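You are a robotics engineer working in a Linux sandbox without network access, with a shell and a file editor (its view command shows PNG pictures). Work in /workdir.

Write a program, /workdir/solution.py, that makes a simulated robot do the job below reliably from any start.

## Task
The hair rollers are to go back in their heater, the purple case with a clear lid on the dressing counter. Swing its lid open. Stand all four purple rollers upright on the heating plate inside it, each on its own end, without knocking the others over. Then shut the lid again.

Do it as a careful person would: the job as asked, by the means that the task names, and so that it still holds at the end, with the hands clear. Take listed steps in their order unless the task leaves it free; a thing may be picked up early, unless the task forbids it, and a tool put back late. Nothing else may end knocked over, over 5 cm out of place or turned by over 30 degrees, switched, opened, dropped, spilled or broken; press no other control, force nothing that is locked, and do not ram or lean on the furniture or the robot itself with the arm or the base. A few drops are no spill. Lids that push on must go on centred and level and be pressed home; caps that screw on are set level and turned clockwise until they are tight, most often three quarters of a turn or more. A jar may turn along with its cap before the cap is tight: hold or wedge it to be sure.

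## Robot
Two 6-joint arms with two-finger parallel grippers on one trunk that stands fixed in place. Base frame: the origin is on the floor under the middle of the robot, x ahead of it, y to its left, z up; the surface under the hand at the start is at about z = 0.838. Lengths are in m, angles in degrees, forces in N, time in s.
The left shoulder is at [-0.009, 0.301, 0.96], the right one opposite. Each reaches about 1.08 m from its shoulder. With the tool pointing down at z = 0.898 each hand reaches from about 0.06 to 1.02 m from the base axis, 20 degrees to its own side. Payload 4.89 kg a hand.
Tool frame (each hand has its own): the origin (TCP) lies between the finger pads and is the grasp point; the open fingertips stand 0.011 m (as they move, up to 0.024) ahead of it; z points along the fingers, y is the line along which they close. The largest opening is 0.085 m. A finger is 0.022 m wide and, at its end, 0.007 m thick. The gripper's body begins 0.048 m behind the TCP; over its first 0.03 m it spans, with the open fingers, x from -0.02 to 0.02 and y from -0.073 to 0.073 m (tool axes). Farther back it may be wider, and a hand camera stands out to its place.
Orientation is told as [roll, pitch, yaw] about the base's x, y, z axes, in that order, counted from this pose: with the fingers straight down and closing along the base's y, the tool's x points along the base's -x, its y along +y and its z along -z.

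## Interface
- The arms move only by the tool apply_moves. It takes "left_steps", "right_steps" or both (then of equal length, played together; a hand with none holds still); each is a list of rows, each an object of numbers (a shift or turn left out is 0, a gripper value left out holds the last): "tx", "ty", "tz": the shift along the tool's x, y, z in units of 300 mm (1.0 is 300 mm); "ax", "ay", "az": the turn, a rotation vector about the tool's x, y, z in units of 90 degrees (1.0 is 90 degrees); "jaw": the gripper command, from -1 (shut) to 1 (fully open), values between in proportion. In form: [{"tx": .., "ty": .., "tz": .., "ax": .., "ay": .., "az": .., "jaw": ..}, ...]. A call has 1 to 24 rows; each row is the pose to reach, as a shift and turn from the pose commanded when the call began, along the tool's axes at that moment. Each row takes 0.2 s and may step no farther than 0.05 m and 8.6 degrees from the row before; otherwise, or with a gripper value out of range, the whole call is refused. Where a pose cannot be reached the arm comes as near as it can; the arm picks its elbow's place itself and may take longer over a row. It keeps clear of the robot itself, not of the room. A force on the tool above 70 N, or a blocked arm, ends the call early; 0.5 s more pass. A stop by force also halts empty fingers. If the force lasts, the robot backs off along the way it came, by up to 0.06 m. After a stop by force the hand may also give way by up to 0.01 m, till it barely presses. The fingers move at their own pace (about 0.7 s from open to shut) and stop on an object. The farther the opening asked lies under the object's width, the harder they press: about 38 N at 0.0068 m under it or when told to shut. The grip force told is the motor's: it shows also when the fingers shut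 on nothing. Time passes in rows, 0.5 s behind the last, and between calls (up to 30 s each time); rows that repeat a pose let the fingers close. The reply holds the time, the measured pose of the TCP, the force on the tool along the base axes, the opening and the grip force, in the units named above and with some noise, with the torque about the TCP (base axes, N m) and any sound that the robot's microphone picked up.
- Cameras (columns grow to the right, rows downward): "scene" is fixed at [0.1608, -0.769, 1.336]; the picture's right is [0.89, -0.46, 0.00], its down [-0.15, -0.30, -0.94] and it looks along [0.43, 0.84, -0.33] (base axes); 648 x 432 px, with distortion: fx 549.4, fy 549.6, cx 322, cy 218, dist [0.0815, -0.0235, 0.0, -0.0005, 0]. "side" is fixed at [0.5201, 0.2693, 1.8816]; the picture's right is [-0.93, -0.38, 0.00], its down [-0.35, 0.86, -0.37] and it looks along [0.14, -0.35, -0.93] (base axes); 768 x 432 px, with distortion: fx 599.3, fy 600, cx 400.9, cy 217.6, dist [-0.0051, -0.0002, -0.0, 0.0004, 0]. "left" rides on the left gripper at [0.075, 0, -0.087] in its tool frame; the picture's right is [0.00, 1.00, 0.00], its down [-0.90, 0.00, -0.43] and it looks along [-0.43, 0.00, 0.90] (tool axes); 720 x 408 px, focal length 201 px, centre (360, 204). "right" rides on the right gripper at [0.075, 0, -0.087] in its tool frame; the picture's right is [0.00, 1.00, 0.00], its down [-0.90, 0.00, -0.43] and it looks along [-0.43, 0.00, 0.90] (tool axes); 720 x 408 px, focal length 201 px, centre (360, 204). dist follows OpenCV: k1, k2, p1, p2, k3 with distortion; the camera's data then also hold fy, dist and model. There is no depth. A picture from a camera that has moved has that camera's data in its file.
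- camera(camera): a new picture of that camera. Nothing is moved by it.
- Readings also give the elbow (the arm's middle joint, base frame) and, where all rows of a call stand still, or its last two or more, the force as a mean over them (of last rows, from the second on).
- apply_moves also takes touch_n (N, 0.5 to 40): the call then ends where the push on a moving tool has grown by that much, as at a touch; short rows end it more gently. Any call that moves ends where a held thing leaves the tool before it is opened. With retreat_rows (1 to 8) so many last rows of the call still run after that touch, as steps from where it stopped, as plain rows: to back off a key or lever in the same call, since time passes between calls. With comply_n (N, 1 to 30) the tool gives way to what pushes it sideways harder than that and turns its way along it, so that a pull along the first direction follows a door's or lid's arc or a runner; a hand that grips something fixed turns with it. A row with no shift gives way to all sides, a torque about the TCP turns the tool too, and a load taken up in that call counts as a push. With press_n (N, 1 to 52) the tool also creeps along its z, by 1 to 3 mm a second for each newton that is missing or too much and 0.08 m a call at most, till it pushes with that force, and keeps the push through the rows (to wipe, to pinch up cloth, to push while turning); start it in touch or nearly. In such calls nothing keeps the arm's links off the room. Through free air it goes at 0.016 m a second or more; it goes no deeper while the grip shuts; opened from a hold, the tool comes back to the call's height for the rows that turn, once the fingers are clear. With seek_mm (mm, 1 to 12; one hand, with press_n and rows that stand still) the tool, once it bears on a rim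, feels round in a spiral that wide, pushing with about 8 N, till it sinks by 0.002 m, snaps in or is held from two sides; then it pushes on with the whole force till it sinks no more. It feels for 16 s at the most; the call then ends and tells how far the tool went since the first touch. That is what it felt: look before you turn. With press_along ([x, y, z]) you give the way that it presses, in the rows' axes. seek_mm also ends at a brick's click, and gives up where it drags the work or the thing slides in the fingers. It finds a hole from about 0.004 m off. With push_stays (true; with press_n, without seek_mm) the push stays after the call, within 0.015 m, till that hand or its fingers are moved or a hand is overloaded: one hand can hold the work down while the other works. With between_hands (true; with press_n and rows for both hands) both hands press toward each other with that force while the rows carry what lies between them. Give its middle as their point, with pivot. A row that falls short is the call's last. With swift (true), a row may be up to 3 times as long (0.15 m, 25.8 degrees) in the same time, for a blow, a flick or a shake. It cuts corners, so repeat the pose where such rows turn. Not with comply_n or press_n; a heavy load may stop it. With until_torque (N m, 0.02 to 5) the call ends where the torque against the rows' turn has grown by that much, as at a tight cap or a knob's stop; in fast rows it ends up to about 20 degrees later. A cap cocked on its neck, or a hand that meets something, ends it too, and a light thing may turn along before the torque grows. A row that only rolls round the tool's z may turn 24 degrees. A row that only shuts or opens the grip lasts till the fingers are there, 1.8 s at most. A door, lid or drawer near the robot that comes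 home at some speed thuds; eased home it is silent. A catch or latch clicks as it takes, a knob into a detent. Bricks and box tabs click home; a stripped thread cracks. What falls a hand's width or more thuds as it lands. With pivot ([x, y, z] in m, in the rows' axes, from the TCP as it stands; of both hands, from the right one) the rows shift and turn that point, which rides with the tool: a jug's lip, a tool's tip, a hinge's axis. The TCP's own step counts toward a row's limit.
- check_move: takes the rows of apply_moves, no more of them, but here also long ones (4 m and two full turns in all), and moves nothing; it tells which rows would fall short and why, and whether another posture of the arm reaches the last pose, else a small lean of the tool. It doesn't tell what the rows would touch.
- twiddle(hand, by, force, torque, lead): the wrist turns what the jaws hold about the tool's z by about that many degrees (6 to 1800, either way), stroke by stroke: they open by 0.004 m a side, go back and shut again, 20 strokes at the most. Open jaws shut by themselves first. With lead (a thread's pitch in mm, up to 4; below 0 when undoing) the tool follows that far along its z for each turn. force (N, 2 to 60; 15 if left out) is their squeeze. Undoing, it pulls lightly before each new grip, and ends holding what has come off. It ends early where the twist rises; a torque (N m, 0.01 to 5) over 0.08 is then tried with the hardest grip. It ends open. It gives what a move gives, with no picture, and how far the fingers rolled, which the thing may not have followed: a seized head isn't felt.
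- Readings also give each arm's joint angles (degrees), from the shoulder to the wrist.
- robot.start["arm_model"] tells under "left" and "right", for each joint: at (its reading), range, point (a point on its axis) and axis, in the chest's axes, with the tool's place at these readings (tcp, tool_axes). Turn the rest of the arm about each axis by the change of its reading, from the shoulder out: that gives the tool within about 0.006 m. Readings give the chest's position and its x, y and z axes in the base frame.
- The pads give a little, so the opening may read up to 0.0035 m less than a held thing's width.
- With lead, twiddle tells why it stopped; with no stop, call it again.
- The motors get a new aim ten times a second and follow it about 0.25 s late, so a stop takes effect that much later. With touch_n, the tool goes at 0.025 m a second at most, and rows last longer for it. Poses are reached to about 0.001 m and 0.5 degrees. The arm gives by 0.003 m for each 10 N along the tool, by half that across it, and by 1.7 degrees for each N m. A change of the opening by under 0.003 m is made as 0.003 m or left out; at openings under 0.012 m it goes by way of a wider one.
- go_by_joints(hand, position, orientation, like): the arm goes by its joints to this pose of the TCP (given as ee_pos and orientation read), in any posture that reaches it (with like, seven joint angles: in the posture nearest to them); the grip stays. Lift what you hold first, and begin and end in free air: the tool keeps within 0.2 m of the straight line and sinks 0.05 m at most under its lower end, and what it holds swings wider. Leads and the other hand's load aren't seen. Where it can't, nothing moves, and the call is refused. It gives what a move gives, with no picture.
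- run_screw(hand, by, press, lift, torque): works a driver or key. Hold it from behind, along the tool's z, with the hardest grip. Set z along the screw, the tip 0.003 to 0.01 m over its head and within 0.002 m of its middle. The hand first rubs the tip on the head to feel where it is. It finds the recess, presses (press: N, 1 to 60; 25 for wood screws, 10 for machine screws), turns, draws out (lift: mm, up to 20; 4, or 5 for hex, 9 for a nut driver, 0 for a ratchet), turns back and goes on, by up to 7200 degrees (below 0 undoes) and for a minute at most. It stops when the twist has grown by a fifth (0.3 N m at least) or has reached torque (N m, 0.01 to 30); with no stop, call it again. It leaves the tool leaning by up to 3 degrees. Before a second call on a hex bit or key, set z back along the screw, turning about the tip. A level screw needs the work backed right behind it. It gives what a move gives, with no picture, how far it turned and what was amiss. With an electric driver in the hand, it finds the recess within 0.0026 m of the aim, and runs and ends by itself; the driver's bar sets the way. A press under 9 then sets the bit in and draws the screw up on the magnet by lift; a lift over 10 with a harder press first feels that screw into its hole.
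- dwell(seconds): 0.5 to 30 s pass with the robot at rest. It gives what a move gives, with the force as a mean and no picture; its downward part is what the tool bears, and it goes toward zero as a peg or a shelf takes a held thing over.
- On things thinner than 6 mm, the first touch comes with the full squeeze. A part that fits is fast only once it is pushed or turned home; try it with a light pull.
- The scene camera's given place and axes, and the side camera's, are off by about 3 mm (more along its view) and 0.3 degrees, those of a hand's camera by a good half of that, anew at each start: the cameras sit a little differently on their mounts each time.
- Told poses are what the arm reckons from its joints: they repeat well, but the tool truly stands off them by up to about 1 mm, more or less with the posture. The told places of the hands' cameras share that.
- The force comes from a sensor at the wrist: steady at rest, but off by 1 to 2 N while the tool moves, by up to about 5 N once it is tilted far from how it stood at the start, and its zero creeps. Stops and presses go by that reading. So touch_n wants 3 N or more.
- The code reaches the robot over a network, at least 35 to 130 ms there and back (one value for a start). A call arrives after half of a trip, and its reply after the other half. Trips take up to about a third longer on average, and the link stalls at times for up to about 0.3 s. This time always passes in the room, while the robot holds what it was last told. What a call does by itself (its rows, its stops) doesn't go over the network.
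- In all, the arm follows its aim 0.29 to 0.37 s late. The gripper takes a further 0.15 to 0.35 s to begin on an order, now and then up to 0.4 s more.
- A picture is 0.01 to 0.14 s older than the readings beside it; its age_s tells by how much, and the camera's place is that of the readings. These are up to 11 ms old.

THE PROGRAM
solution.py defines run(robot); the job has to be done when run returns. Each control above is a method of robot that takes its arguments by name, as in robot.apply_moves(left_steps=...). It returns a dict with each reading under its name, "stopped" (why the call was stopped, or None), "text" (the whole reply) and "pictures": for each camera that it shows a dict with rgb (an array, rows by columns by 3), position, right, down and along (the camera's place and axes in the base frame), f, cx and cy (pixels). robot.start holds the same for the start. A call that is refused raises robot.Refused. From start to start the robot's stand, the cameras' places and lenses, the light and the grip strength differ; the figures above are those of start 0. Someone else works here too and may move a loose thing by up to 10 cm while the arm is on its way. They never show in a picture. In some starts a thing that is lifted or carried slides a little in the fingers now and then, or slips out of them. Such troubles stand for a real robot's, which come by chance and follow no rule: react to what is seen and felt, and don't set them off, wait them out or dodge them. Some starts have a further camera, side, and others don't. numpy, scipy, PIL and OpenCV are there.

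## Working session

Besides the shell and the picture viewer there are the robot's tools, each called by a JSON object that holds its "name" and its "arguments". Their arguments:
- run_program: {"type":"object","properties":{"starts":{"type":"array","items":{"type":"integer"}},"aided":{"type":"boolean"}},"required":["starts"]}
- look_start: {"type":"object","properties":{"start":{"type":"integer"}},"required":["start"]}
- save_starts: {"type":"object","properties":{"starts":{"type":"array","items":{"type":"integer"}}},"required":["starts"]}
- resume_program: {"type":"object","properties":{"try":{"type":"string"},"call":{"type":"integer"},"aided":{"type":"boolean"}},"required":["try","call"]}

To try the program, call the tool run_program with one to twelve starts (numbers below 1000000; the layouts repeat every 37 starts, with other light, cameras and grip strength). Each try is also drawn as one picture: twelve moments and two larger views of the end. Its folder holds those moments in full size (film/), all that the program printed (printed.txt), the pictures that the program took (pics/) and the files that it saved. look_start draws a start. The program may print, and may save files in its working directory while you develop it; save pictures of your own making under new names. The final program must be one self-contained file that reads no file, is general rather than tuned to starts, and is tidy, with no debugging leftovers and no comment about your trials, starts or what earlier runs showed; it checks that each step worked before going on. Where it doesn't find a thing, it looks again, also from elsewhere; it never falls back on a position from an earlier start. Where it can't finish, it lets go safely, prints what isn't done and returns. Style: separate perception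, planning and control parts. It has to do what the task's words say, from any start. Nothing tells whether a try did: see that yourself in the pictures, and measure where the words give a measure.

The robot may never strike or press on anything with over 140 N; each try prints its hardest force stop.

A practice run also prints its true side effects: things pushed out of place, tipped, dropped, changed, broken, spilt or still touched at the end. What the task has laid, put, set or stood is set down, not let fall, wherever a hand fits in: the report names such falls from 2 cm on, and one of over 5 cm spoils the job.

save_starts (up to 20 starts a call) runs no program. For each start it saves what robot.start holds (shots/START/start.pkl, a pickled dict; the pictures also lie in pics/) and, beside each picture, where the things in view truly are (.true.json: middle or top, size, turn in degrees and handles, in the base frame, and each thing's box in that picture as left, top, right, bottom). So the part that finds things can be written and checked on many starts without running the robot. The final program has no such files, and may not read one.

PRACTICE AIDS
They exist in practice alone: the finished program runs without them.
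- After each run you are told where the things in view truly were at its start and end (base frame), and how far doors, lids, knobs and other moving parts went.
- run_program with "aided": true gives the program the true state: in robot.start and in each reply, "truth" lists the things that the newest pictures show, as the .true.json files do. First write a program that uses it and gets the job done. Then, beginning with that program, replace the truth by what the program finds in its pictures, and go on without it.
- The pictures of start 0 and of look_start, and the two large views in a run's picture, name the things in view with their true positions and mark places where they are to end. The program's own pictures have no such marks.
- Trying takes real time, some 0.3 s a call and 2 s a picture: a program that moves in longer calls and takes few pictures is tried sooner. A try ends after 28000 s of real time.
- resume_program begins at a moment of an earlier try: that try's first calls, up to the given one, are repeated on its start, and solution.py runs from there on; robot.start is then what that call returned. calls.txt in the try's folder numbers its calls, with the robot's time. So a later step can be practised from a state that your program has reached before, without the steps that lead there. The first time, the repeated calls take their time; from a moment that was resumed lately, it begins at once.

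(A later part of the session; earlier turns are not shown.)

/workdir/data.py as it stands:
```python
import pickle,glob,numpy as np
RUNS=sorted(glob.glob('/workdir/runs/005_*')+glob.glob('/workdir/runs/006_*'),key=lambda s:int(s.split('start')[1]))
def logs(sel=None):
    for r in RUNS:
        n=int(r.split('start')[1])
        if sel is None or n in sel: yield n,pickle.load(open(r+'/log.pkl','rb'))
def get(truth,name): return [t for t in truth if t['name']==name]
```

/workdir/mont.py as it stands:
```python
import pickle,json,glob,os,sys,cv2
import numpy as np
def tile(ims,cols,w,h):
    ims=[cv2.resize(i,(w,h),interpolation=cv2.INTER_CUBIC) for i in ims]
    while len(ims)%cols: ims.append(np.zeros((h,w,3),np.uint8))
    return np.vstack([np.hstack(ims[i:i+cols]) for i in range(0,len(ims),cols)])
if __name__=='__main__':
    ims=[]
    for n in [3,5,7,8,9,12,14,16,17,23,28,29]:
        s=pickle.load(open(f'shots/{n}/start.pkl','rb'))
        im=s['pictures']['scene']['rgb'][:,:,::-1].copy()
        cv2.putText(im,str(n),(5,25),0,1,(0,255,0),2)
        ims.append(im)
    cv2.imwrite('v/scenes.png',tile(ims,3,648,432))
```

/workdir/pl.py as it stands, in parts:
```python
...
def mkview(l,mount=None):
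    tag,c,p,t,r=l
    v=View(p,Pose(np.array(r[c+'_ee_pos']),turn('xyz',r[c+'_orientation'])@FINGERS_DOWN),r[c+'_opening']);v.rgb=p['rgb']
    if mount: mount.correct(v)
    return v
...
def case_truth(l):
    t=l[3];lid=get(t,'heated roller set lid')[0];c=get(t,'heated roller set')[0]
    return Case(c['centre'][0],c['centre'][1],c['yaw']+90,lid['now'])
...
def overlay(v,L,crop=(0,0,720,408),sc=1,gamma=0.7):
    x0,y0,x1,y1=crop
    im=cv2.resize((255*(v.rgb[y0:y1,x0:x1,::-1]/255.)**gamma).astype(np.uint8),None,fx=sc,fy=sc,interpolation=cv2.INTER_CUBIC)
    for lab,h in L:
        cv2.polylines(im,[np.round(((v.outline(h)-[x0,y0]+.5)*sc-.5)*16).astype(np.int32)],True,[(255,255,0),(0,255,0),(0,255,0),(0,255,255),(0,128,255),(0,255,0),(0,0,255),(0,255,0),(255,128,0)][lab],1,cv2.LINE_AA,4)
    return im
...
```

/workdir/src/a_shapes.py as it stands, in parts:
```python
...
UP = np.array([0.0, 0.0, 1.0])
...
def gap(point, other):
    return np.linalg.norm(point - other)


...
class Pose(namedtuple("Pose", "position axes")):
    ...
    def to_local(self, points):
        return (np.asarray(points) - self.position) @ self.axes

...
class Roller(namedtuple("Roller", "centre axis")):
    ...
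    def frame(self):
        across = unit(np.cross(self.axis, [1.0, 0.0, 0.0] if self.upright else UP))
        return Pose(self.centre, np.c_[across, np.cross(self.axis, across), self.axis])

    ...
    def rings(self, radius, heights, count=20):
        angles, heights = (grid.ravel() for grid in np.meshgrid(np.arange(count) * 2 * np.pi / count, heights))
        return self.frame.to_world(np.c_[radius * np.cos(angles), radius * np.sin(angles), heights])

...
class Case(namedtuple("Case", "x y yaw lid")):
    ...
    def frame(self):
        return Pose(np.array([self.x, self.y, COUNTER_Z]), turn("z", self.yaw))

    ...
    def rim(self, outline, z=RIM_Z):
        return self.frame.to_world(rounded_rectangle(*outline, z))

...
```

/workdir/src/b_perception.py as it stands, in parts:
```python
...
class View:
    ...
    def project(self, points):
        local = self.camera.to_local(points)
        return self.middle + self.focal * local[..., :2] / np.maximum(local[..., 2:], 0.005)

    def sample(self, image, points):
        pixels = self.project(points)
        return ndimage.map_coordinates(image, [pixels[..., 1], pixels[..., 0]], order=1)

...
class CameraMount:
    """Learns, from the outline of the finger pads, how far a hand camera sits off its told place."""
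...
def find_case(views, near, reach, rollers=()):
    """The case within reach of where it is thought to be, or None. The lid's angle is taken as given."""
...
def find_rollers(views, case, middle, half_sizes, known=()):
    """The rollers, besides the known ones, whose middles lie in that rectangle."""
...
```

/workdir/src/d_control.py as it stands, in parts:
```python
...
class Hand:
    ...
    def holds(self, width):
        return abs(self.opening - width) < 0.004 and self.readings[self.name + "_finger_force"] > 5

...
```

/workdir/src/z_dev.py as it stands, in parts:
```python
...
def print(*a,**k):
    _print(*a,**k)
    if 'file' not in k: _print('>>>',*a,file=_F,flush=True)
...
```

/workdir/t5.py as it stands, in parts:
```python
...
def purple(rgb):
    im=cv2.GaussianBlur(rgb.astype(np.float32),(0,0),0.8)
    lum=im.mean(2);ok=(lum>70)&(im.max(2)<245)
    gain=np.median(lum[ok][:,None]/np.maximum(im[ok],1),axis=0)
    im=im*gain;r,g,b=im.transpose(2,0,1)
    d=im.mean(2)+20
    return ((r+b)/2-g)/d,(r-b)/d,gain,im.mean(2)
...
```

```bash
cd /workdir && cat src/e_job.py; cat src/z_dev.py src/z_fault.py; cat pl.py
```

```text
# ======================================================================================================================
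# The job: each round looks at the case, and does the next thing that is still undone
# ======================================================================================================================

class Job:
    MOST_ROUNDS = 45
    MOST_TROUBLES_IN_A_ROW = 7

    def __init__(self, robot):
        readings = dict(robot.start)
        self.start = robot.start
        self.hands = {name: Hand(robot, name, readings) for name in ("left", "right")}
        self.hand = None
        self.case = None
        self.lid_known = False
        self.inside, self.outside = [], []
        self.load = None
        self.free_spots = []  # places on the counter from which standing rollers were lifted
        self.failures = []  # poses that the hand could not get to or grip at
        self.troubles = 0

    @property
    def standing(self):
        return sum(roller.upright for roller in self.inside)

    @property
    def lid_open(self):
        return self.lid_known and self.case.lid > OPEN_ANGLE - 10

    @property
    def lid_shut(self):
        return self.lid_known and self.case.lid < 1

    def undone(self):
        missing = []
        if self.standing < ROLLER_COUNT:
            missing.append(f"{ROLLER_COUNT - self.standing} of the rollers not seen standing on the plate")
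        if not self.lid_shut:
            missing.append("lid not seen shut")
        return missing

    def run(self):
        for _ in range(self.MOST_ROUNDS):
            self.troubles = 0 if self.attempt(self.play_round) else self.troubles + 1
            if not self.undone() or self.troubles == self.MOST_TROUBLES_IN_A_ROW:
                break
        self.withdraw()
        print("Not done: " + "; ".join(self.undone()) if self.undone() else "The rollers stand in the shut case.")

    def attempt(self, step):
        """Tells whether the step went through."""
        try:
            step()
        except Trouble as trouble:
            print("Trouble:", trouble)
            if self.load and not self.hand.holds(self.load.width):
                self.load = None
            return False
        return True

    def play_round(self):
        self.survey_case()
        if self.load:
            self.put_down()
        elif self.standing >= ROLLER_COUNT:
            if not self.lid_shut:
                self.shut_lid()
        elif not self.lid_open:
            self.swing_lid(OPEN_ANGLE)
        else:
            self.pick_up(*self.choose_pick())
            self.put_down()

    def withdraw(self):
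        """Sets whatever is still held down on the counter, and takes the hand out of the way."""
        for _ in range(3):
            if self.load:
                self.load = self.load._replace(for_case=False)
                self.attempt(self.put_down)
        self.attempt(self.park)

    def park(self):
        if self.hand:
            self.hand.travel(parking_pose(self.hand.name))

    # Looking

    def choose_hand(self, y):
        """Keeps to one hand, unless the work lies far on the other's side; the idle hand is parked."""
        near, far = (self.hands[name] for name in (("left", "right") if y > 0 else ("right", "left")))
        if self.hand is None or (self.hand is far and abs(y) > 0.25 and not self.load):
            far.travel(parking_pose(far.name), READY_OPENING)
            self.hand = near

    def look(self):
        view = self.hand.look()
        if self.load:
            self.check_load(view)
            view.clear = view.usable(rollers=[self.load.roller.riding_on(view.tool)])
        return view

    def look_from(self, poses):
        self.choose_hand(np.mean([pose.position[1] for pose in poses]))
        views = []
        for pose in poses:
            self.hand.travel(pose, None if self.load else READY_OPENING)
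            views.append(self.look())
        return views

    def search_case(self):
        """Where the case roughly is, anywhere in front of the robot."""
        ahead = Case(0.75, 0.0, 0.0, self.case.lid if self.case else 0.0)
        first_sight = [] if self.hand else [[hand.view_in(self.start) for hand in self.hands.values()]]
        for views in itertools.chain(first_sight, (self.look_from([pose]) for pose in room_lookouts())):
            case = find_case(views, ahead, 0.4)
            if case:
                return case
        raise Trouble("the case is not to be seen")

    def track_case(self, case):
        """Takes the case's new place, with its contents, and tells how far it has moved."""
        moved = gap(case.frame.position, self.case.frame.position)
        self.inside = [roller.relative_to(self.case.frame).riding_on(case.frame) for roller in self.inside]
        self.case = case
        return moved

    def survey_case(self):
        """Finds the case, the state of its lid and the rollers in it afresh."""
        self.case = self.case or self.search_case()
        self.choose_hand(self.case.y)
        for _ in range(3):
            views = self.look_from(case_viewpoints(self.case, self.troubles))
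            case = find_case(views, self.case, 0.13)
            if self.track_case(case or self.search_case()) < 0.02 and case:
                break
        else:
            raise Trouble("the case is not seen well")
        if not self.lid_known:
            self.measure_lid(views)
        if self.lid_open:
            rollers = find_rollers(views, self.case, self.case.frame.position, (0.09, 0.13))
            self.inside = [roller for roller in rollers if self.case.holds(roller)]
        else:
            self.inside = [roller for roller in self.inside
                           if find_again(views, self.case, roller, without(self.inside, roller), least_quality=0.25)]

    def measure_lid(self, views_from_above):
        angle = find_lid(views_from_above, self.case, 0, 45, self.inside)
        if angle is None:
            angle = find_lid(self.look_from(lid_viewpoints(self.case)), self.case, 35, 110, self.inside)
        if angle is None:
            raise Trouble("the lid's tab is not to be seen")
        self.case, self.lid_known = self.case._replace(lid=angle), True

    def check_lid(self):
        """Makes sure, from in front of the tab, that the case and its lid are as they are thought to be."""
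        views = [self.look()]
        case = find_case(views, self.case, 0.13, self.inside)
        if case is None or gap(case.frame.position, self.case.frame.position) > 0.012:
            raise Trouble("the case is not where it was")
        if find_lid(views, case, case.lid - 10, case.lid + 10) is None:
            raise Trouble("the lid is not at the angle that it should have")

    def check_load(self, view):
        """Notices where the roller has slid or turned in the fingers; a turned one is stood down and taken anew."""
        if not self.hand.holds(self.load.width):
            raise Trouble("the roller slipped out of the fingers")
        held = self.load.roller
        seen = find_held_roller(view, self.case, held, self.inside + self.outside)
        if abs(seen.axis @ held.axis) < np.cos(np.radians(15)):
            self.load = Load(seen, self.load.width, for_case=False)
        else:
            self.load = self.load._replace(roller=Roller(seen.centre, held.axis))

    def rollers_around(self, middle, height, half_sizes):
        views = self.look_from(counter_viewpoints(self.case, middle, height))
        rollers = find_rollers(views, self.case, middle, half_sizes, self.inside)
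        return [roller for roller in rollers if not self.case.holds(roller)]

    def search_counter(self, thorough):
        """Looks over the counter, part by part, till it sees rollers; a fallen one is looked at more closely."""
        for middle in counter_areas(self.case)[:None if thorough else 1]:
            self.outside = self.rollers_around(middle, 0.27, (0.19, 0.3))
            if self.outside:
                break
        if thorough and self.outside and not any(roller.upright for roller in self.outside):
            nearest = min(self.outside, key=lambda roller: gap(roller.centre, self.case.frame.position))
            self.outside = self.rollers_around(nearest.centre, 0.22, (0.15, 0.2)) or self.outside

    # The lid

    def swing_lid(self, angle):
        hand, grip = self.hand, tab_grip(self.case)
        self.lid_known = False
        hand.move(grip.shifted(away_from_tab(self.case)), opening=READY_OPENING)
        self.check_lid()
        try:
            if hand.feel_toward(grip) or not hand.grip(Case.TAB_WIDTH, READY_OPENING):
                raise Trouble("the lid's tab was missed")
            hand.follow(lid_swing(self.case, angle))
            if not hand.holds(Case.TAB_WIDTH):
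                raise Trouble("the lid's tab slipped out of the fingers")
            self.case = self.case._replace(lid=angle)
        finally:
            hand.set_opening(READY_OPENING)
            hand.move(hand.pose.shifted(away_from_tab(self.case)), step=0.02)
        self.check_lid()
        self.lid_known = True

    def shut_lid(self):
        """Swings the lid down and presses it home; the next survey shows whether it is shut."""
        if self.case.lid > 8:
            self.swing_lid(0.5)
        self.lid_known = False
        above = beside_case(self.case, (-0.03, 0, 0.2), CARRY_PITCH)
        self.hand.travel(above, opening=0)
        if not self.hand.feel_toward(above.shifted(-0.06 * UP)):
            raise Trouble("the lid is not under the fingers")
        self.hand.press_down(8)
        self.hand.move(above)

    # The rollers

    def choose_pick(self):
        self.search_counter(thorough=self.standing == len(self.inside))
        pick = next_pick(self.case, self.inside, self.outside, self.free_spots, self.failures)
        if pick is None:
            raise Trouble("no roller is to be seen that the fingers can get at")
        return pick

    def pick_up(self, roller, grasp):
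        hand, others = self.hand, without(self.inside + self.outside, roller)
        foot = self.case.floor_under(roller.centre)
        self.failures.append(grasp.pose)
        hand.travel(grasp.pose.at_least(foot[2] - COUNTER_Z + 0.112), grasp.opening)
        seen = find_again([self.look()], self.case, roller, others)
        if seen is None:
            raise Trouble("the roller is not where it was")
        if hand.feel_toward(grasp.pose.shifted(seen.centre - roller.centre)):
            raise Trouble("something is in the way of the fingers")
        if find_again([self.look()], self.case, seen, others, least_quality=0.5) is None:
            raise Trouble("the roller is not between the fingers")
        if not hand.grip(grasp.width, grasp.opening):
            raise Trouble("the roller was missed")
        self.failures.pop()
        from_counter = roller.upright and not self.case.holds(roller)
        self.load = Load(as_gripped(seen, hand.pose, grasp.width), grasp.width, for_case=from_counter)
        self.inside, self.outside = without(self.inside, roller), without(self.outside, roller)
        if from_counter:
            self.free_spots.append(foot)
        hand.rise()
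        self.look()

    def put_down(self):
        """A roller that stood on the counter goes on the plate; any other is laid or stood on the counter first."""
        if self.load.for_case:
            views = self.look_from([beside_case(self.case, (-0.1, 0, 0.19), CARRY_PITCH)])
            case = find_case(views, self.case, 0.13, self.inside)
            if case is None or self.track_case(case) > 0.01:
                raise Trouble("the case is not where it was")
        rollers = self.inside + self.outside
        if self.load.for_case:
            pose = pose_on_plate(self.case, self.load, rollers, self.failures)
        else:
            pose = pose_on_counter(self.case, self.load, rollers, self.free_spots, self.failures)
        if pose is None:
            raise Trouble("there is no room to set the roller down")
        self.set_down(pose)

    def set_down(self, pose):
        """Lets go only once the roller is felt to rest at about the right height."""
        hand = self.hand
        hand.travel(pose.at_least(CARRY_HEIGHT))
        landed = hand.feel_toward(pose.shifted(-0.012 * UP), force=3.5)
        if not hand.holds(self.load.width):
            raise Trouble("the roller slipped out of the fingers")
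        if not landed or hand.pose.position[2] > pose.position[2] + 0.022:
            self.failures.append(pose)
            raise Trouble("the roller did not come to rest where it should")
        hand.set_opening(self.load.width + FINGER_ROOM)
        self.load = None
        hand.rise()


def run(robot):
    Job(robot).run()


# ---- development wrapper (never part of the final program)
import pickle as _pickle, time as _time, traceback as _tb, sys as _sys
_LOG=[];_LASTFIT=[None];_F=open('trace.txt','w')
def _say(*a): print(*a,file=_F,flush=True)
def _short(x):
    if isinstance(x,Match): return f'{_short(x.thing)} q={x.quality:.2f}'
    if isinstance(x,Case): return 'Case(%.4f %.4f %.1f %.1f)'%tuple(x)
    if isinstance(x,Roller): return f'R({np.round(x.centre,4).tolist()} t={x.tilt:.0f}'+(f' {np.round(x.axis,2).tolist()})' if x.tilt>0.1 else ')')
    if isinstance(x,list): return '['+', '.join(map(_short,x))+']'
    return str(x)
def _truth(t):
    if not isinstance(t,list): return ''
    return 'TRUE '+' '.join((f"R{x['centre']}t{x['tilt']}"+(f"y{x['yaw']}" if x['tilt'] else '')) if x['name']=='heated roller' else f"C{x['centre'][:2]}y{x['yaw']+90:.0f}" if x['name']=='heated roller set' else f"L{x['now']}" for x in t if x['name'] in('heated roller','heated roller set','heated roller set lid'))
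class _Spy:
    def __init__(s,r): s._r=r;s.start=r.start;s.Refused=r.Refused;s.last=r.start;s.n=0
    def __getattr__(s,name):
        f=getattr(s._r,name)
        def call(**k):
            who=[fr.name for fr in _tb.extract_stack()[:-1] if fr.name in Job.__dict__ and fr.name not in('run','attempt','play_round','look_from','look')]
            r=f(**k);s.n+=1
            if name=='camera':
                _LOG.append(('.'.join(who),k['camera'],r['pictures'][k['camera']],r.get('truth'),{a:b for a,b in s.last.items() if a not in('pictures','truth')}))
                _say(s.n,'pic',len(_LOG)-1,'.'.join(who),_truth(r.get('truth')))
            elif name=='check_move': _say(s.n,'check',r['text'][:300])
            else:
                s.last=r;h='left' if 'left_steps' in k or k.get('hand')=='left' else 'right'
                _say(s.n,'  ',h[0],r['clock'],r[h+'_ee_pos'],r[h+'_orientation'],'F',r[h+'_force'],'op',r[h+'_opening'],r[h+'_finger_force'],{a:b for a,b in k.items() if 'steps' not in a and a!='press_along'} or '',(r['stopped'] or '')[:110],[l for l in r['text'].split('\n') if 'sound' in l.lower() or 'short' in l.lower()] or '')
            return r
        return call
def _wrap(name):
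    f=globals()[name]
    def g(*a,**k):
        t=_time.time();r=f(*a,**k)
        if name=='find_again': _say('       find_again',_short(r),'was',_short(a[2]),_short(_LASTFIT[0]))
        elif name=='fit_roller': _LASTFIT[0]=r
        elif name=='next_pick': _say('       next_pick',r and (_short(r[0]),np.round(r[1].pose.position,4).tolist(),np.round(r[1].pose.axes[:,2],2).tolist(),np.round(r[1].pose.axes[:,1],2).tolist(),r[1].opening,r[1].width))
        else: _say('      ',name,_short(r),('exp '+_short(a[2])) if name=='find_held_roller' else '',('Q',np.round(QS,2).tolist()) if name=='find_rollers' and 'QS' in globals() else '','%.1fs'%(_time.time()-t))
        if name=='find_rollers' and 'QS' in globals(): QS.clear()
        return r
    globals()[name]=g
for _n in ['find_case','find_lid','find_rollers','fit_roller','find_held_roller','find_again','next_pick']:
    if _n in globals(): _wrap(_n)
_print=print
def print(*a,**k):
    _print(*a,**k)
    if 'file' not in k: _print('>>>',*a,file=_F,flush=True)
_run=run
def run(robot):
    import os;_say(os.getcwd())
    try: _run(_Spy(robot))
    finally:
        _pickle.dump(_LOG,open('log.pkl','wb'))


# ---- staged mishaps for testing the recovery (never part of the final program); start = 600000 + 100*kind + k
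import os as _os
_N=int(_os.getcwd().split('start')[-1].split('_')[0]);_KIND,_K=divmod(_N-600000,100);_RNG=np.random.default_rng(_N)
_COUNT={}
def _due(tag,n):
    _COUNT[tag]=_COUNT.get(tag,-1)+1
    return _COUNT[tag]==n
def _drop(job):
    _say('*** STAGED DROP at',np.round(job.hand.pose.position,3))
    job.hand.send([{}],0.045);job.hand.send([{}],0.0)
    raise Trouble('staged slip')
_pick,_put,_set,_swing,_survey=Job.pick_up,Job.put_down,Job.set_down,Job.swing_lid,Job.survey_case
def _tilted(p,a=25): return Pose(p.position,turn('z',_RNG.uniform(0,360))@np.eye(3)@p.axes) if False else Pose(p.position,Rotation.from_rotvec(_RNG.normal(size=3)*[1,1,1]*a/2,degrees=True).as_matrix()@p.axes)
def pick_up(self,roller,grasp):
    if _KIND==6 and _due('pick',_K%4):
        da=(30,-30,22,-20)[_K//4%4];_say('*** STAGED TURN',da)
        axes=tool_axes(CARRY_PITCH+da,0);g=grasp._replace(pose=Pose(roller.centre+0.012*UP-0.008*axes[:,2],axes))
        look=self.look;calls=[0]
        def fake():
            calls[0]+=1
            if calls[0]==3:
                self.hand.move(Pose(self.hand.pose.position,tool_axes(CARRY_PITCH,0)))
                self.load=self.load._replace(roller=as_gripped(roller,grasp.pose,grasp.width))
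            return look()
        self.look=fake
        try: return _pick(self,roller,g)
        finally: del self.look
    if _KIND==7 and _due('pick',_K%4):
        d=np.array([(0,0,0.012),(0.008,0,0.005),(-0.008,0,0.008),(0,0,0.018)][_K//4%4]);_say('*** STAGED SLIDE',d)
        look=self.look;calls=[0]
        def fake():
            calls[0]+=1
            if calls[0]==3: self.load=self.load._replace(roller=as_gripped(roller,grasp.pose,grasp.width))
            return look()
        self.look=fake
        try: return _pick(self,roller,grasp._replace(pose=grasp.pose.shifted(d)))
        finally: del self.look
    if _KIND==11 and _due('pick',_K%3):
        _pick(self,roller,grasp);self.free_spots.pop()
        rest=self.outside;near=min(rest,key=lambda r:gap(r.centre,roller.centre))
        foot=[near.centre+[0,0.044*np.sign(roller.centre[1]-near.centre[1]),0],near.centre+[0.035,0,0],roller.centre+[0.075,0.0,0],roller.centre+[-0.1,0,0]][_K//3%4]
        _say('*** STAGED ROLLER MOVE to',foot)
        _set(self,setting_pose(self.load,self.case.floor_under(foot),90*(_K//3%4==0)))
        self.outside.append(roller)
    _pick(self,roller,grasp)
    if _KIND in(1,2,3) and _due('pick',_K%4):
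        h=self.hand
        if _KIND==1: h.move(_tilted(grasp.pose.shifted([0,0,0.03]),30))
        if _KIND==2: h.move(_tilted(h.pose,10))
        if _KIND==3: h.move(_tilted(Pose(h.pose.position+_RNG.uniform(0.3,0.8)*(beside_case(self.case,(-0.1,0,0.19),20).position-h.pose.position),h.pose.axes),10))
        _drop(self)
def set_down(self,pose):
    if _KIND in(4,5) and _due('set',_K%4):
        self.hand.travel(_tilted(pose.at_least(CARRY_HEIGHT),10) if _KIND==4 else pose.at_least(CARRY_HEIGHT))
        if _KIND==5: self.hand.move(_tilted(pose.at_least(0.135),14))
        _drop(self)
    _set(self,pose)
def _shove(self,d,yaw=0):
    _say('*** STAGED CASE MOVE',d,yaw)
    h=self.hand;c=self.case;back=h.pose
    if c.lid<5:
        g=tab_grip(c);h.move(g.shifted(away_from_tab(c)),opening=READY_OPENING);h.feel_toward(g);h.set_opening(0)
        g2=tab_grip(Case(c.x+d[0],c.y+d[1],c.yaw+yaw,0));h.move(g2,step=0.008);h.set_opening(READY_OPENING);h.move(g2.shifted(away_from_tab(c)))
    else:
        def at(c,z): return Pose(c.frame.to_world([-0.0655,0,z]),tool_axes(0,c.yaw+90))
        h.travel(at(c,0.12),0.025);h.feel_toward(at(c,0.088));h.set_opening(0)
        c2=Case(c.x+d[0],c.y+d[1],c.yaw+yaw,0);h.move(at(c2,0.088),step=0.006);h.set_opening(0.025);h.rise()
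    h.travel(back,READY_OPENING)
_MOVES=[((0,0.06),0),((-0.08,0),0),((0.05,0),0),((-0.05,-0.05),15),((0.0,0.05),-20),((0.09,0),0),((-0.02,0.1),0),((0.04,-0.05),10)]
def swing_lid(self,angle):
    if _KIND==8 and _due('swing',0): _shove(self,*_MOVES[_K%8])
    if _KIND==12 and _due('swing',1): _shove(self,*_MOVES[_K%8])
    if _KIND==10 and _due('swing',_K%2):
        global lid_swing
        real=lid_swing;part=(20,45,65,85)[_K//2%4];_say('*** STAGED TAB SLIP at',part)
        h=self.hand;holds=h.holds;state=[]
        def short(case,a): state.append(1);return real(case,part)
        lid_swing=short;h.holds=lambda w: holds(w) and not state
        try: return _swing(self,angle)
        finally: lid_swing=real;del h.holds
    _swing(self,angle)
_choose=Job.choose_pick
def choose_pick(self):
    if _KIND==9 and _due('choose',_K//8%4): _shove(self,*_MOVES[_K%8])
    return _choose(self)
Job.pick_up,Job.set_down,Job.swing_lid,Job.choose_pick=pick_up,set_down,swing_lid,choose_pick
def _collect(self):
    self.survey_case();self.swing_lid(OPEN_ANGLE);self.survey_case()
    for k in range(4):
        self.search_counter(False);up=[r for r in self.outside if r.upright]
        if not up: break
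        r=up[0];_pick(self,r,best_grasp(r,self.case,without(self.outside,r),[],[]))
        p=setting_pose(self.load,self.case.frame.to_world([*SLOTS[k],0.035]),self.case.yaw).at_least(CARRY_HEIGHT)
        if _KIND==13 and k<_K%3:
            _set(self,setting_pose(self.load,self.case.frame.to_world([*SLOTS[k],0.035]),self.case.yaw));continue
        if _KIND==14: p=Pose(p.position+_RNG.uniform(0.35,1)*(r.centre-p.position)*[1,1,0],p.axes)
        self.hand.travel(_tilted(p.shifted([_RNG.uniform(-0.03,0),0,0]),12))
        self.hand.send([{}],0.045);self.load=None
        if _KIND==13:
            for a in(0,1): self.look_from(case_viewpoints(self.case,a))
            self.look_from([beside_case(self.case,(-0.065,s,0.2),15) for s in(0.08,-0.08)])
        else:
            for m in counter_areas(self.case)[:2]: self.look_from(counter_viewpoints(self.case,m,0.27))
if _KIND in(13,14): Job.run=_collect
import numpy as np,time
exec(open('/workdir/src/a_shapes.py').read()+open('/workdir/src/b_perception.py').read())
from data import *
from mont import tile
np.set_printoptions(suppress=True,linewidth=200,precision=2)
def mkview(l,mount=None):
    tag,c,p,t,r=l
    v=View(p,Pose(np.array(r[c+'_ee_pos']),turn('xyz',r[c+'_orientation'])@FINGERS_DOWN),r[c+'_opening']);v.rgb=p['rgb']
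    if mount: mount.correct(v)
    return v
def mount_for(log):
    m=CameraMount()
    for l in log:
        if l[1]==log[0][1] and l[0] in('tabfar','tabnear','above'): mkview(l,m)
    return m
def case_truth(l):
    t=l[3];lid=get(t,'heated roller set lid')[0];c=get(t,'heated roller set')[0]
    return Case(c['centre'][0],c['centre'][1],c['yaw']+90,lid['now'])
def pick(log,t,k=0): return [l for l in log if l[0]==t and l[1]==log[0][1]][k]
def overlay(v,L,crop=(0,0,720,408),sc=1,gamma=0.7):
    x0,y0,x1,y1=crop
    im=cv2.resize((255*(v.rgb[y0:y1,x0:x1,::-1]/255.)**gamma).astype(np.uint8),None,fx=sc,fy=sc,interpolation=cv2.INTER_CUBIC)
    for lab,h in L:
        cv2.polylines(im,[np.round(((v.outline(h)-[x0,y0]+.5)*sc-.5)*16).astype(np.int32)],True,[(255,255,0),(0,255,0),(0,255,0),(0,255,255),(0,128,255),(0,255,0),(0,0,255),(0,255,0),(255,128,0)][lab],1,cv2.LINE_AA,4)
    return im
import pickle,glob,re
def newlogs(pat='runs/00[89]_*'):
    for r in sorted(glob.glob('/workdir/'+pat),key=lambda s:int(s.split('start')[1])):
        log=pickle.load(open(r+'/log.pkl','rb'));m=CameraMount()
        for l in log[:8]: mkview(l,m)
        yield int(r.split('start')[1]),log,m
```

```bash
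cd /workdir && cat > t50.py <<'EOF'
# evaluate find_rollers in the case on the drop data
from pl import *
import sys
from multiprocessing import Pool
def true_rollers(t):
    out=[]
    for x in get(t,'heated roller'):
        tilt=np.radians(x['tilt']);y=np.radians(x['yaw']-90)
        out.append(Roller(np.array(x['centre']),np.array([np.sin(tilt)*np.cos(y),np.sin(tilt)*np.sin(y),np.cos(tilt)])))
    return out
def sh(r,case): 
    c=case.frame.to_local(r.centre)*1000
    return '(%.0f,%.0f,%.0f t%.0f%s)'%(*c,r.tilt,'' if r.tilt<5 else ' h%.0f'%(np.degrees(np.arctan2(r.axis[1],r.axis[0]))%180))
def pairs():
    for r in sorted(glob.glob('runs/014_start6013*')):
        log=pickle.load(open(r+'/log.pkl','rb'))
        idx=[i for i,l in enumerate(log) if l[0]=='']
        # groups of six
        for k in range(0,len(idx),2):
            yield r,idx[k],idx[k+1],(k//2)%3
    for a in (36,40,50): yield glob.glob('runs/013_start600407')[0],a,a+1,0
def load(r,a,b):
    log=pickle.load(open(r+'/log.pkl','rb'));m=CameraMount()
    for l in log[:8]: mkview(l,m)
    views=[mkview(log[a],m),mkview(log[b],m)]
    ct=case_truth(log[a])
    case=find_case(views,ct._replace(x=ct.x+0.003,lid=100.),0.13)
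    tr={tuple(r.centre):r for l in (log[a],log[b]) for r in true_rollers(l[3])}
    return views,case,ct,[r for r in true_rollers(log[b][3]) if ct.holds(r)]
def one(p):
    r,a,b,kind=p
    views,case,ct,tr=load(r,a,b)
    if case is None: return kind,1,f'{r} {a} NO CASE'
    t0=time.time()
    found=[x for x in find_rollers(views,case,case.frame.position,(0.09,0.13)) if case.holds(x)]
    bad=len(found)!=len(tr);s=''
    for t in tr:
        f=min(found,key=lambda f:gap(case.frame.to_local(f.centre),ct.frame.to_local(t.centre)),default=None)
        if f is None: s+=' MISS'+sh(t,ct);continue
        d=gap(case.frame.to_local(f.centre),ct.frame.to_local(t.centre));ang=np.degrees(np.arccos(min(1,abs(f.axis@t.axis))))
        if d>0.005 or ang>12: bad=True;s+=' BAD'+sh(t,ct)+'->'+sh(f,case)
        else: s+=' '+sh(t,ct)+'%.1f/%.0f'%(d*1000,ang)
    return kind,bad,f'{r[-6:]} {a} k{kind} n{len(found)}/{len(tr)}{s} {time.time()-t0:.1f}s'
if __name__=='__main__':
    P=list(pairs())
    with Pool(8) as pool: R=pool.map(one,P)
    for k,b,s in R:
        if b or len(sys.argv)>1: print(s)
    for k in range(3): print(k,sum(b for kk,b,_ in R if kk==k),'bad of',sum(kk==k for kk,_,_ in R))
EOF
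nproc; OMP_NUM_THREADS=1 OPENBLAS_NUM_THREADS=1 timeout 550 python3 t50.py
```

```text
2
601300 44 k0 n4/4 (-43,-13,50 t90 h84)4.6/0 (26,-16,50 t90 h151)2.9/1 (-22,59,50 t90 h136)4.9/1 BAD(-12,-87,49 t90 h163)->(-18,-87,50 t90 h163) 3.2s
601300 46 k1 n4/4 (-43,-13,50 t90 h84)3.5/0 (26,-16,50 t90 h151)2.6/0 (-22,59,50 t90 h136)4.3/0 BAD(-12,-87,49 t90 h163)->(-24,-85,55 t35 h177) 3.0s
601300 48 k2 n4/4 BAD(-43,-13,50 t90 h84)->(-49,-13,50 t90 h85) (26,-16,50 t90 h151)3.5/1 (-22,59,50 t90 h136)4.5/0 BAD(-12,-87,49 t90 h163)->(-19,-87,50 t90 h164) 3.2s
601301 27 k0 n3/3 (33,-68,67 t0)1.0/0 BAD(-6,-65,50 t90 h105)->(-10,-66,59 t75 h114) (23,-7,50 t90 h118)2.3/1 2.2s
601301 29 k1 n3/3 (33,-68,67 t0)1.9/0 BAD(-6,-65,50 t90 h105)->(-11,-65,61 t76 h112) (23,-7,50 t90 h118)2.6/1 2.2s
601301 31 k2 n3/3 (33,-68,67 t0)1.7/0 BAD(-6,-65,50 t90 h105)->(-9,-67,58 t76 h114) (23,-7,50 t90 h118)2.3/1 2.3s
601302 21 k0 n3/3 BAD(25,-62,67 t0)->(26,-65,73 t10 h133) (25,22,67 t0)1.2/0 BAD(-3,-75,50 t90 h134)->(-5,-72,55 t15 h93) 2.0s
601302 23 k1 n3/3 BAD(25,-62,67 t0)->(30,-66,67 t0) (25,22,67 t0)1.5/0 (-3,-75,50 t90 h134)3.0/0 2.1s
601302 25 k2 n1/3 BAD(25,-62,67 t0)->(24,20,67 t0) (25,22,67 t0)1.8/0 BAD(-3,-75,50 t90 h134)->(24,20,67 t0) 2.0s
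601302 32 k0 n4/4 (25,-62,67 t0)3.8/0 (39,12,67 t0)1.0/0 BAD(-3,-75,50 t90 h134)->(-5,-71,55 t10 h77) (11,87,50 t90 h162)1.8/1 2.7s
601302 34 k1 n4/4 BAD(25,-62,67 t0)->(30,-66,67 t0) (39,12,67 t0)1.6/0 (-3,-75,50 t90 h134)2.7/1 (11,87,50 t90 h162)2.5/1 2.8s
601302 36 k2 n3/4 BAD(25,-62,67 t0)->(28,-71,66 t21 h108) (39,12,67 t0)1.3/0 BAD(-3,-75,50 t90 h134)->(28,-71,66 t21 h108) (11,87,50 t90 h162)2.6/1 2.7s
601303 11 k0 n1/1 BAD(-22,86,49 t90 h21)->(-27,84,55 t36 h27) 0.7s
601303 13 k1 n1/1 BAD(-22,86,49 t90 h21)->(-25,85,53 t43 h29) 0.7s
601303 22 k0 n2/2 (23,24,67 t0)0.3/0 BAD(-22,86,49 t90 h21)->(-31,82,67 t0) 1.3s
601303 24 k1 n2/2 (23,24,67 t0)0.3/0 BAD(-22,86,49 t90 h21)->(-25,84,54 t42 h28) 1.2s
601303 33 k0 n3/3 (-11,34,50 t90 h105)0.4/0 (26,26,67 t0)0.8/0 BAD(-22,86,49 t90 h21)->(-31,81,67 t0) 2.1s
601303 35 k1 n4/3 (-11,34,50 t90 h105)0.7/0 (26,26,67 t0)0.6/0 BAD(-22,86,49 t90 h21)->(-33,93,67 t0) 2.6s
601303 37 k2 n1/3 BAD(-11,34,50 t90 h105)->(17,23,64 t29 h21) BAD(26,26,67 t0)->(17,23,64 t29 h21) BAD(-22,86,49 t90 h21)->(17,23,64 t29 h21) 1.6s
601303 44 k0 n5/4 (7,33,50 t90 h43)2.9/1 BAD(-28,41,50 t90 h43)->(-38,29,67 t0) (47,18,67 t0)3.7/0 BAD(-22,87,49 t90 h19)->(-42,81,75 t5) 3.4s
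601303 46 k1 n2/4 BAD(7,33,50 t90 h43)->(42,18,67 t0) BAD(-28,41,50 t90 h43)->(-29,84,51 t34 h21) (47,18,67 t0)4.4/0 BAD(-22,87,49 t90 h19)->(-29,84,51 t34 h21) 3.2s
601303 48 k2 n4/4 (7,33,50 t90 h43)1.6/1 BAD(-28,41,50 t90 h43)->(-30,44,65 t37 h96) (47,18,67 t0)1.4/0 BAD(-22,87,49 t90 h19)->(-38,83,67 t0) 2.8s
601305 32 k0 n2/4 BAD(-47,33,49 t90 h89)->(27,18,67 t0) BAD(-7,52,50 t90 h68)->(27,18,67 t0) (28,18,67 t0)0.9/0 (23,-63,67 t0)2.0/0 2.0s
601306 11 k0 n1/1 BAD(19,-93,70 t34 h104)->(17,-93,70 t33 h152) 0.7s
601306 13 k1 n1/1 BAD(19,-93,70 t34 h104)->(18,-93,68 t34 h155) 0.6s
601306 15 k2 n1/1 BAD(19,-93,70 t34 h104)->(20,-93,67 t34 h155) 0.7s
601306 22 k0 n2/2 BAD(19,-93,70 t34 h106)->(16,-93,69 t27 h153) (-38,-26,49 t90 h74)1.1/1 1.4s
601306 24 k1 n2/2 BAD(19,-93,70 t34 h106)->(17,-94,67 t33 h156) (-38,-26,49 t90 h74)1.2/0 1.4s
601306 26 k2 n2/2 BAD(19,-93,70 t34 h106)->(17,-93,68 t34 h155) (-38,-26,49 t90 h74)3.2/1 1.4s
601306 33 k0 n3/3 (23,-43,50 t90 h161)2.7/2 BAD(19,-93,70 t34 h106)->(18,-93,69 t31 h154) (-24,-25,49 t90 h77)1.5/1 2.2s
601306 35 k1 n3/3 (23,-43,50 t90 h161)3.1/1 BAD(19,-93,70 t34 h106)->(18,-94,67 t32 h156) (-24,-25,49 t90 h77)1.7/2 2.1s
601306 37 k2 n3/3 (23,-43,50 t90 h161)3.0/1 BAD(19,-93,70 t34 h106)->(18,-92,69 t33 h158) (-24,-25,49 t90 h77)1.4/3 1.5s
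601306 44 k0 n2/4 BAD(22,-53,49 t90 h171)->(-21,-58,70 t33 h125) (24,-1,50 t90 h68)0.7/2 BAD(-5,-87,49 t90 h5)->(-21,-58,70 t33 h125) BAD(-34,-39,50 t90 h81)->(-21,-58,70 t33 h125) 3.4s
601306 46 k1 n3/4 (22,-53,49 t90 h171)1.4/3 (24,-1,50 t90 h68)0.7/1 BAD(-5,-87,49 t90 h5)->(22,-54,50 t90 h168) BAD(-34,-39,50 t90 h81)->(-41,-32,75 t31 h57) 2.4s
601306 48 k2 n3/4 BAD(22,-53,49 t90 h171)->(27,-73,50 t90 h38) (24,-1,50 t90 h68)0.7/3 BAD(-5,-87,49 t90 h5)->(27,-73,50 t90 h38) BAD(-34,-39,50 t90 h81)->(-26,-50,67 t0) 1.4s
601307 27 k0 n3/3 (19,-75,67 t0)1.7/0 BAD(27,-37,49 t90 h165)->(32,-38,50 t90 h165) (27,7,49 t90 h153)2.8/1 2.2s
601307 29 k1 n3/3 (19,-75,67 t0)2.1/0 BAD(27,-37,49 t90 h165)->(36,-40,50 t90 h165) (27,7,49 t90 h153)3.1/1 1.6s
601307 31 k2 n3/3 (19,-75,67 t0)0.8/0 BAD(27,-37,49 t90 h165)->(32,-39,50 t90 h165) (27,7,49 t90 h153)2.3/1 1.0s
601307 38 k0 n4/4 (19,-75,67 t0)1.7/0 (-47,6,50 t90 h89)1.3/1 BAD(27,-37,49 t90 h165)->(27,-2,50 t90 h155) (25,-1,50 t90 h154)2.6/1 2.6s
601307 40 k1 n4/4 (19,-75,67 t0)2.2/0 (-47,6,50 t90 h89)0.8/0 BAD(27,-37,49 t90 h165)->(34,-38,60 t43 h172) (25,-1,50 t90 h154)3.1/1 1.1s
601307 42 k2 n2/4 (19,-75,67 t0)0.6/0 (-47,6,50 t90 h89)0.5/1 BAD(27,-37,49 t90 h165)->(19,-75,67 t0) BAD(25,-1,50 t90 h154)->(-47,6,50 t90 h90) 0.7s
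600407 36 k0 n4/4 (-24,-22,67 t0)0.9/0 (23,-65,67 t0)0.8/0 (29,14,67 t0)0.1/0 BAD(-8,87,50 t90 h16)->(-13,86,57 t28 h21) 1.9s
600407 40 k0 n3/4 (-24,-22,67 t0)1.6/0 (23,-65,67 t0)0.5/0 (29,14,67 t0)0.5/0 BAD(-8,87,50 t90 h16)->(28,14,67 t0) 1.1s
600407 50 k0 n4/4 (-24,-22,67 t0)1.2/0 (23,-65,67 t0)1.2/0 (29,14,67 t0)0.3/0 BAD(-8,87,50 t90 h16)->(-21,84,67 t0) 0.6s
0 18 bad of 28
1 14 bad of 25
2 12 bad of 25
```

```bash
cd /workdir && cat > t51.py <<'EOF'
from t50 import *
def show(items,out='v/c.png',found=None):
    ims=[]
    for n,a in items:
        r=glob.glob(f'runs/01[34]_start{n}')[0]
        views,case,ct,tr=load(r,a,a+1)
        for v in views:
            px=v.project(case.rim(case.BODY));c=px.mean(0).astype(int)
            crop=(c[0]-130,max(c[1]-75,0),c[0]+130,max(c[1]-75,0)+150)
            ims.append(overlay(v,[],crop,2))
            p=cv2.resize(cv2.applyColorMap((v.purple[crop[1]:crop[3],crop[0]:crop[2]]/0.22*255).astype(np.uint8),cv2.COLORMAP_VIRIDIS),None,fx=2,fy=2,interpolation=cv2.INTER_CUBIC)
            ims.append(p)
    rows=[np.hstack(ims[i:i+4]) for i in range(0,len(ims),4)]
    cv2.imwrite(out,np.vstack(rows))
if __name__=='__main__': show(eval(sys.argv[1]))
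EOF
python3 t51.py '[(601303,11),(601303,22),(601302,21),(600407,50)]'
```

```text
(no output)
```

View /workdir/v/c.png

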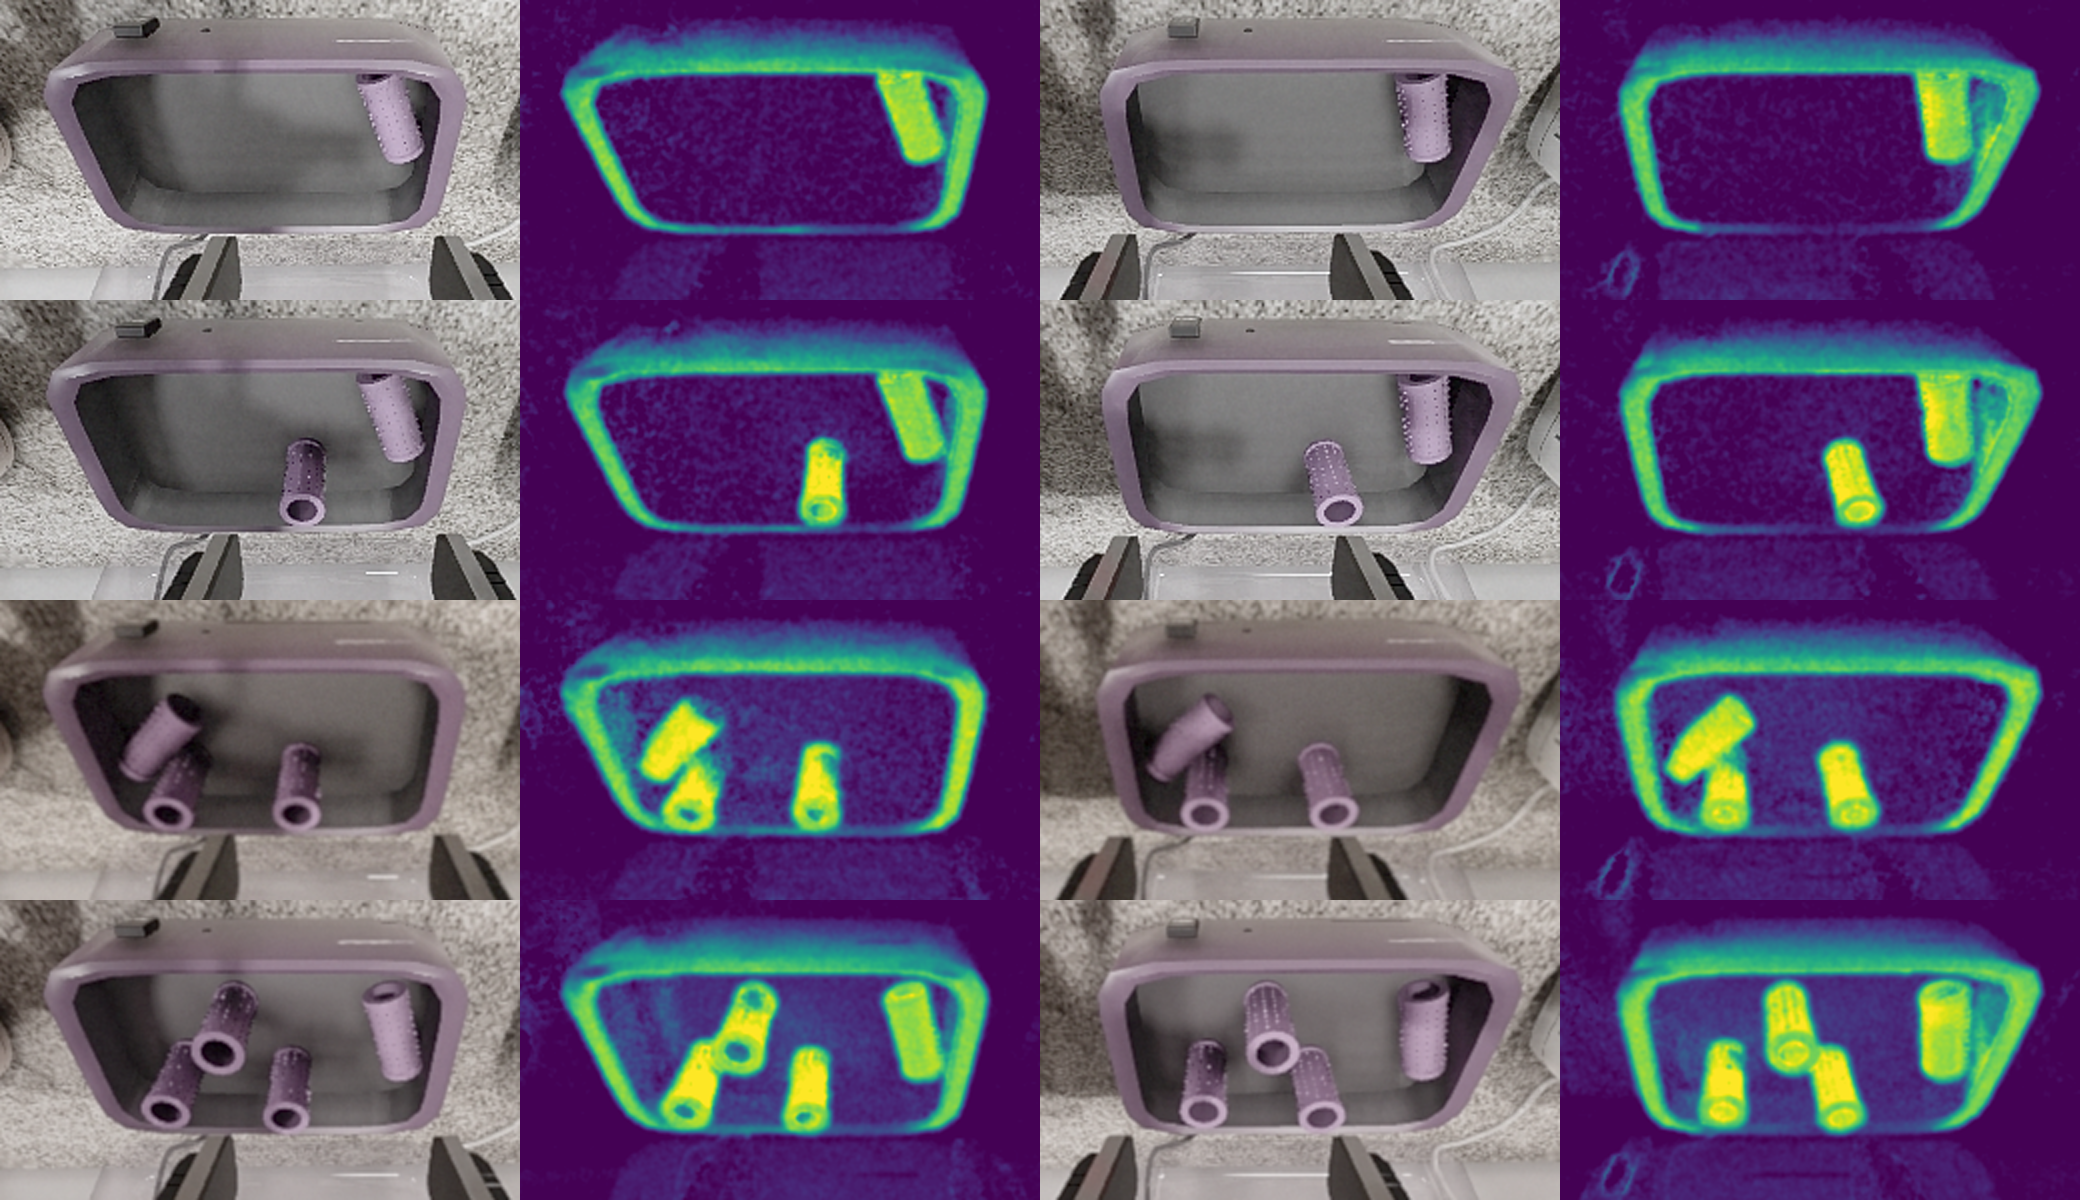

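```bash
cd /workdir && ls runs | tr '\n' ' ' | cut -c1-1500; cat > t52.py <<'EOF'
# radial grey profile of top faces of standing rollers
from t50 import *
prof=[];C=[]
for r in sorted(glob.glob('runs/00[89]_*')+glob.glob('runs/01[0-4]_*')):
    log=pickle.load(open(r+'/log.pkl','rb'));m=CameraMount()
    for l in log[:8]: mkview(l,m)
    for i,l in enumerate(log):
        if l[1]!=log[0][1] or not l[3]: continue
        if not('survey' in l[0] or 'around' in l[0] or l[0]==''): continue
        try: ct=case_truth(l)
        except Exception: continue
        if ct.lid<80: continue
        v=mkview(l,m)
        for t in true_rollers(l[3]):
            if t.tilt>1: continue
            if ct.holds(t)!=('around' not in l[0]): continue
            t=Roller(t.centre,UP)
            if v.sample(v.clear.astype(np.float32),t.rings(0.015,[0.032])).min()<1: continue
            best=None
            for dx,dy in itertools.product(np.arange(-3,3.1,1)/1000,repeat=2):
                u=t._replace(centre=t.centre+[dx,dy,0])
                ring=v.sample(v.grey,u.rings(0.012,[0.032],12));bore=v.sample(v.grey,u.rings(0.005,[0.032],6))
                c=(np.sort(ring)[2]-bore.mean())/ring.mean()
                if best is None or c>best[0]: best=(c,u)
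            p=np.array([v.sample(v.grey,best[1].rings(x/1000,[0.032])).mean() for x in range(0,19)]);prof.append(p/p.max())
            C.append((best[0],ct.holds(t),r,i))
print(np.mean(prof,0))
for k in(0,1):
    c=np.array([x[0] for x in C if x[1]==k]);print(k,len(c),np.percentile(c,[0,1,5,25,50,75,100]))
print(sorted(C)[:8])
EOF
OMP_NUM_THREADS=1 timeout 550 python3 t52.py
```

```text
003_start0 004_start5 005_start1 005_start2 005_start3 005_start4 006_start10 006_start11 006_start12 006_start13 006_start6 006_start7 006_start8 006_start9 007_start0 007_start1 007_start2 008_start14 008_start15 008_start16 008_start17 008_start18 008_start19 008_start20 008_start21 009_start1041 009_start133705 009_start15338 009_start286114 009_start2903 009_start402559 009_start48211 009_start571920 009_start733846 009_start7754 009_start90467 009_start918273 010_start0 010_start1 010_start2 011_start600100 011_start600201 011_start600302 011_start600400 012_start600600 012_start600605 012_start600701 012_start600707 012_start600800 012_start600803 012_start601002 012_start601005 013_start600402 013_start600403 013_start600407 013_start600501 013_start600502 013_start600503 014_start601300 014_start601301 014_start601302 014_start601303 014_start601304 014_start601305 014_start601306 014_start601307 014_start601400 014_start601401 
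[0.16 0.16 0.17 0.17 0.17 0.18 0.19 0.22 0.3  0.46 0.68 0.87 0.97 0.99 0.96 0.9  0.84 0.8  0.78]
0 714 [0.65 0.68 0.72 0.76 0.81 0.87 0.94]
1 499 [0.37 0.49 0.6  0.64 0.72 0.87 0.94]
[(np.float32(0.37133533), np.True_, 'runs/010_start1', 37), (np.float32(0.40731725), np.True_, 'runs/012_start600605', 44), (np.float32(0.4186815), np.True_, 'runs/011_start600400', 47), (np.float32(0.43369612), np.True_, 'runs/011_start600400', 64), (np.float32(0.44793698), np.True_, 'runs/011_start600400', 39), (np.float32(0.48771083), np.True_, 'runs/011_start600201', 53), (np.float32(0.5097402), np.True_, 'runs/014_start601304', 31), (np.float32(0.5118713), np.True_, 'runs/014_start601304', 20)]
```

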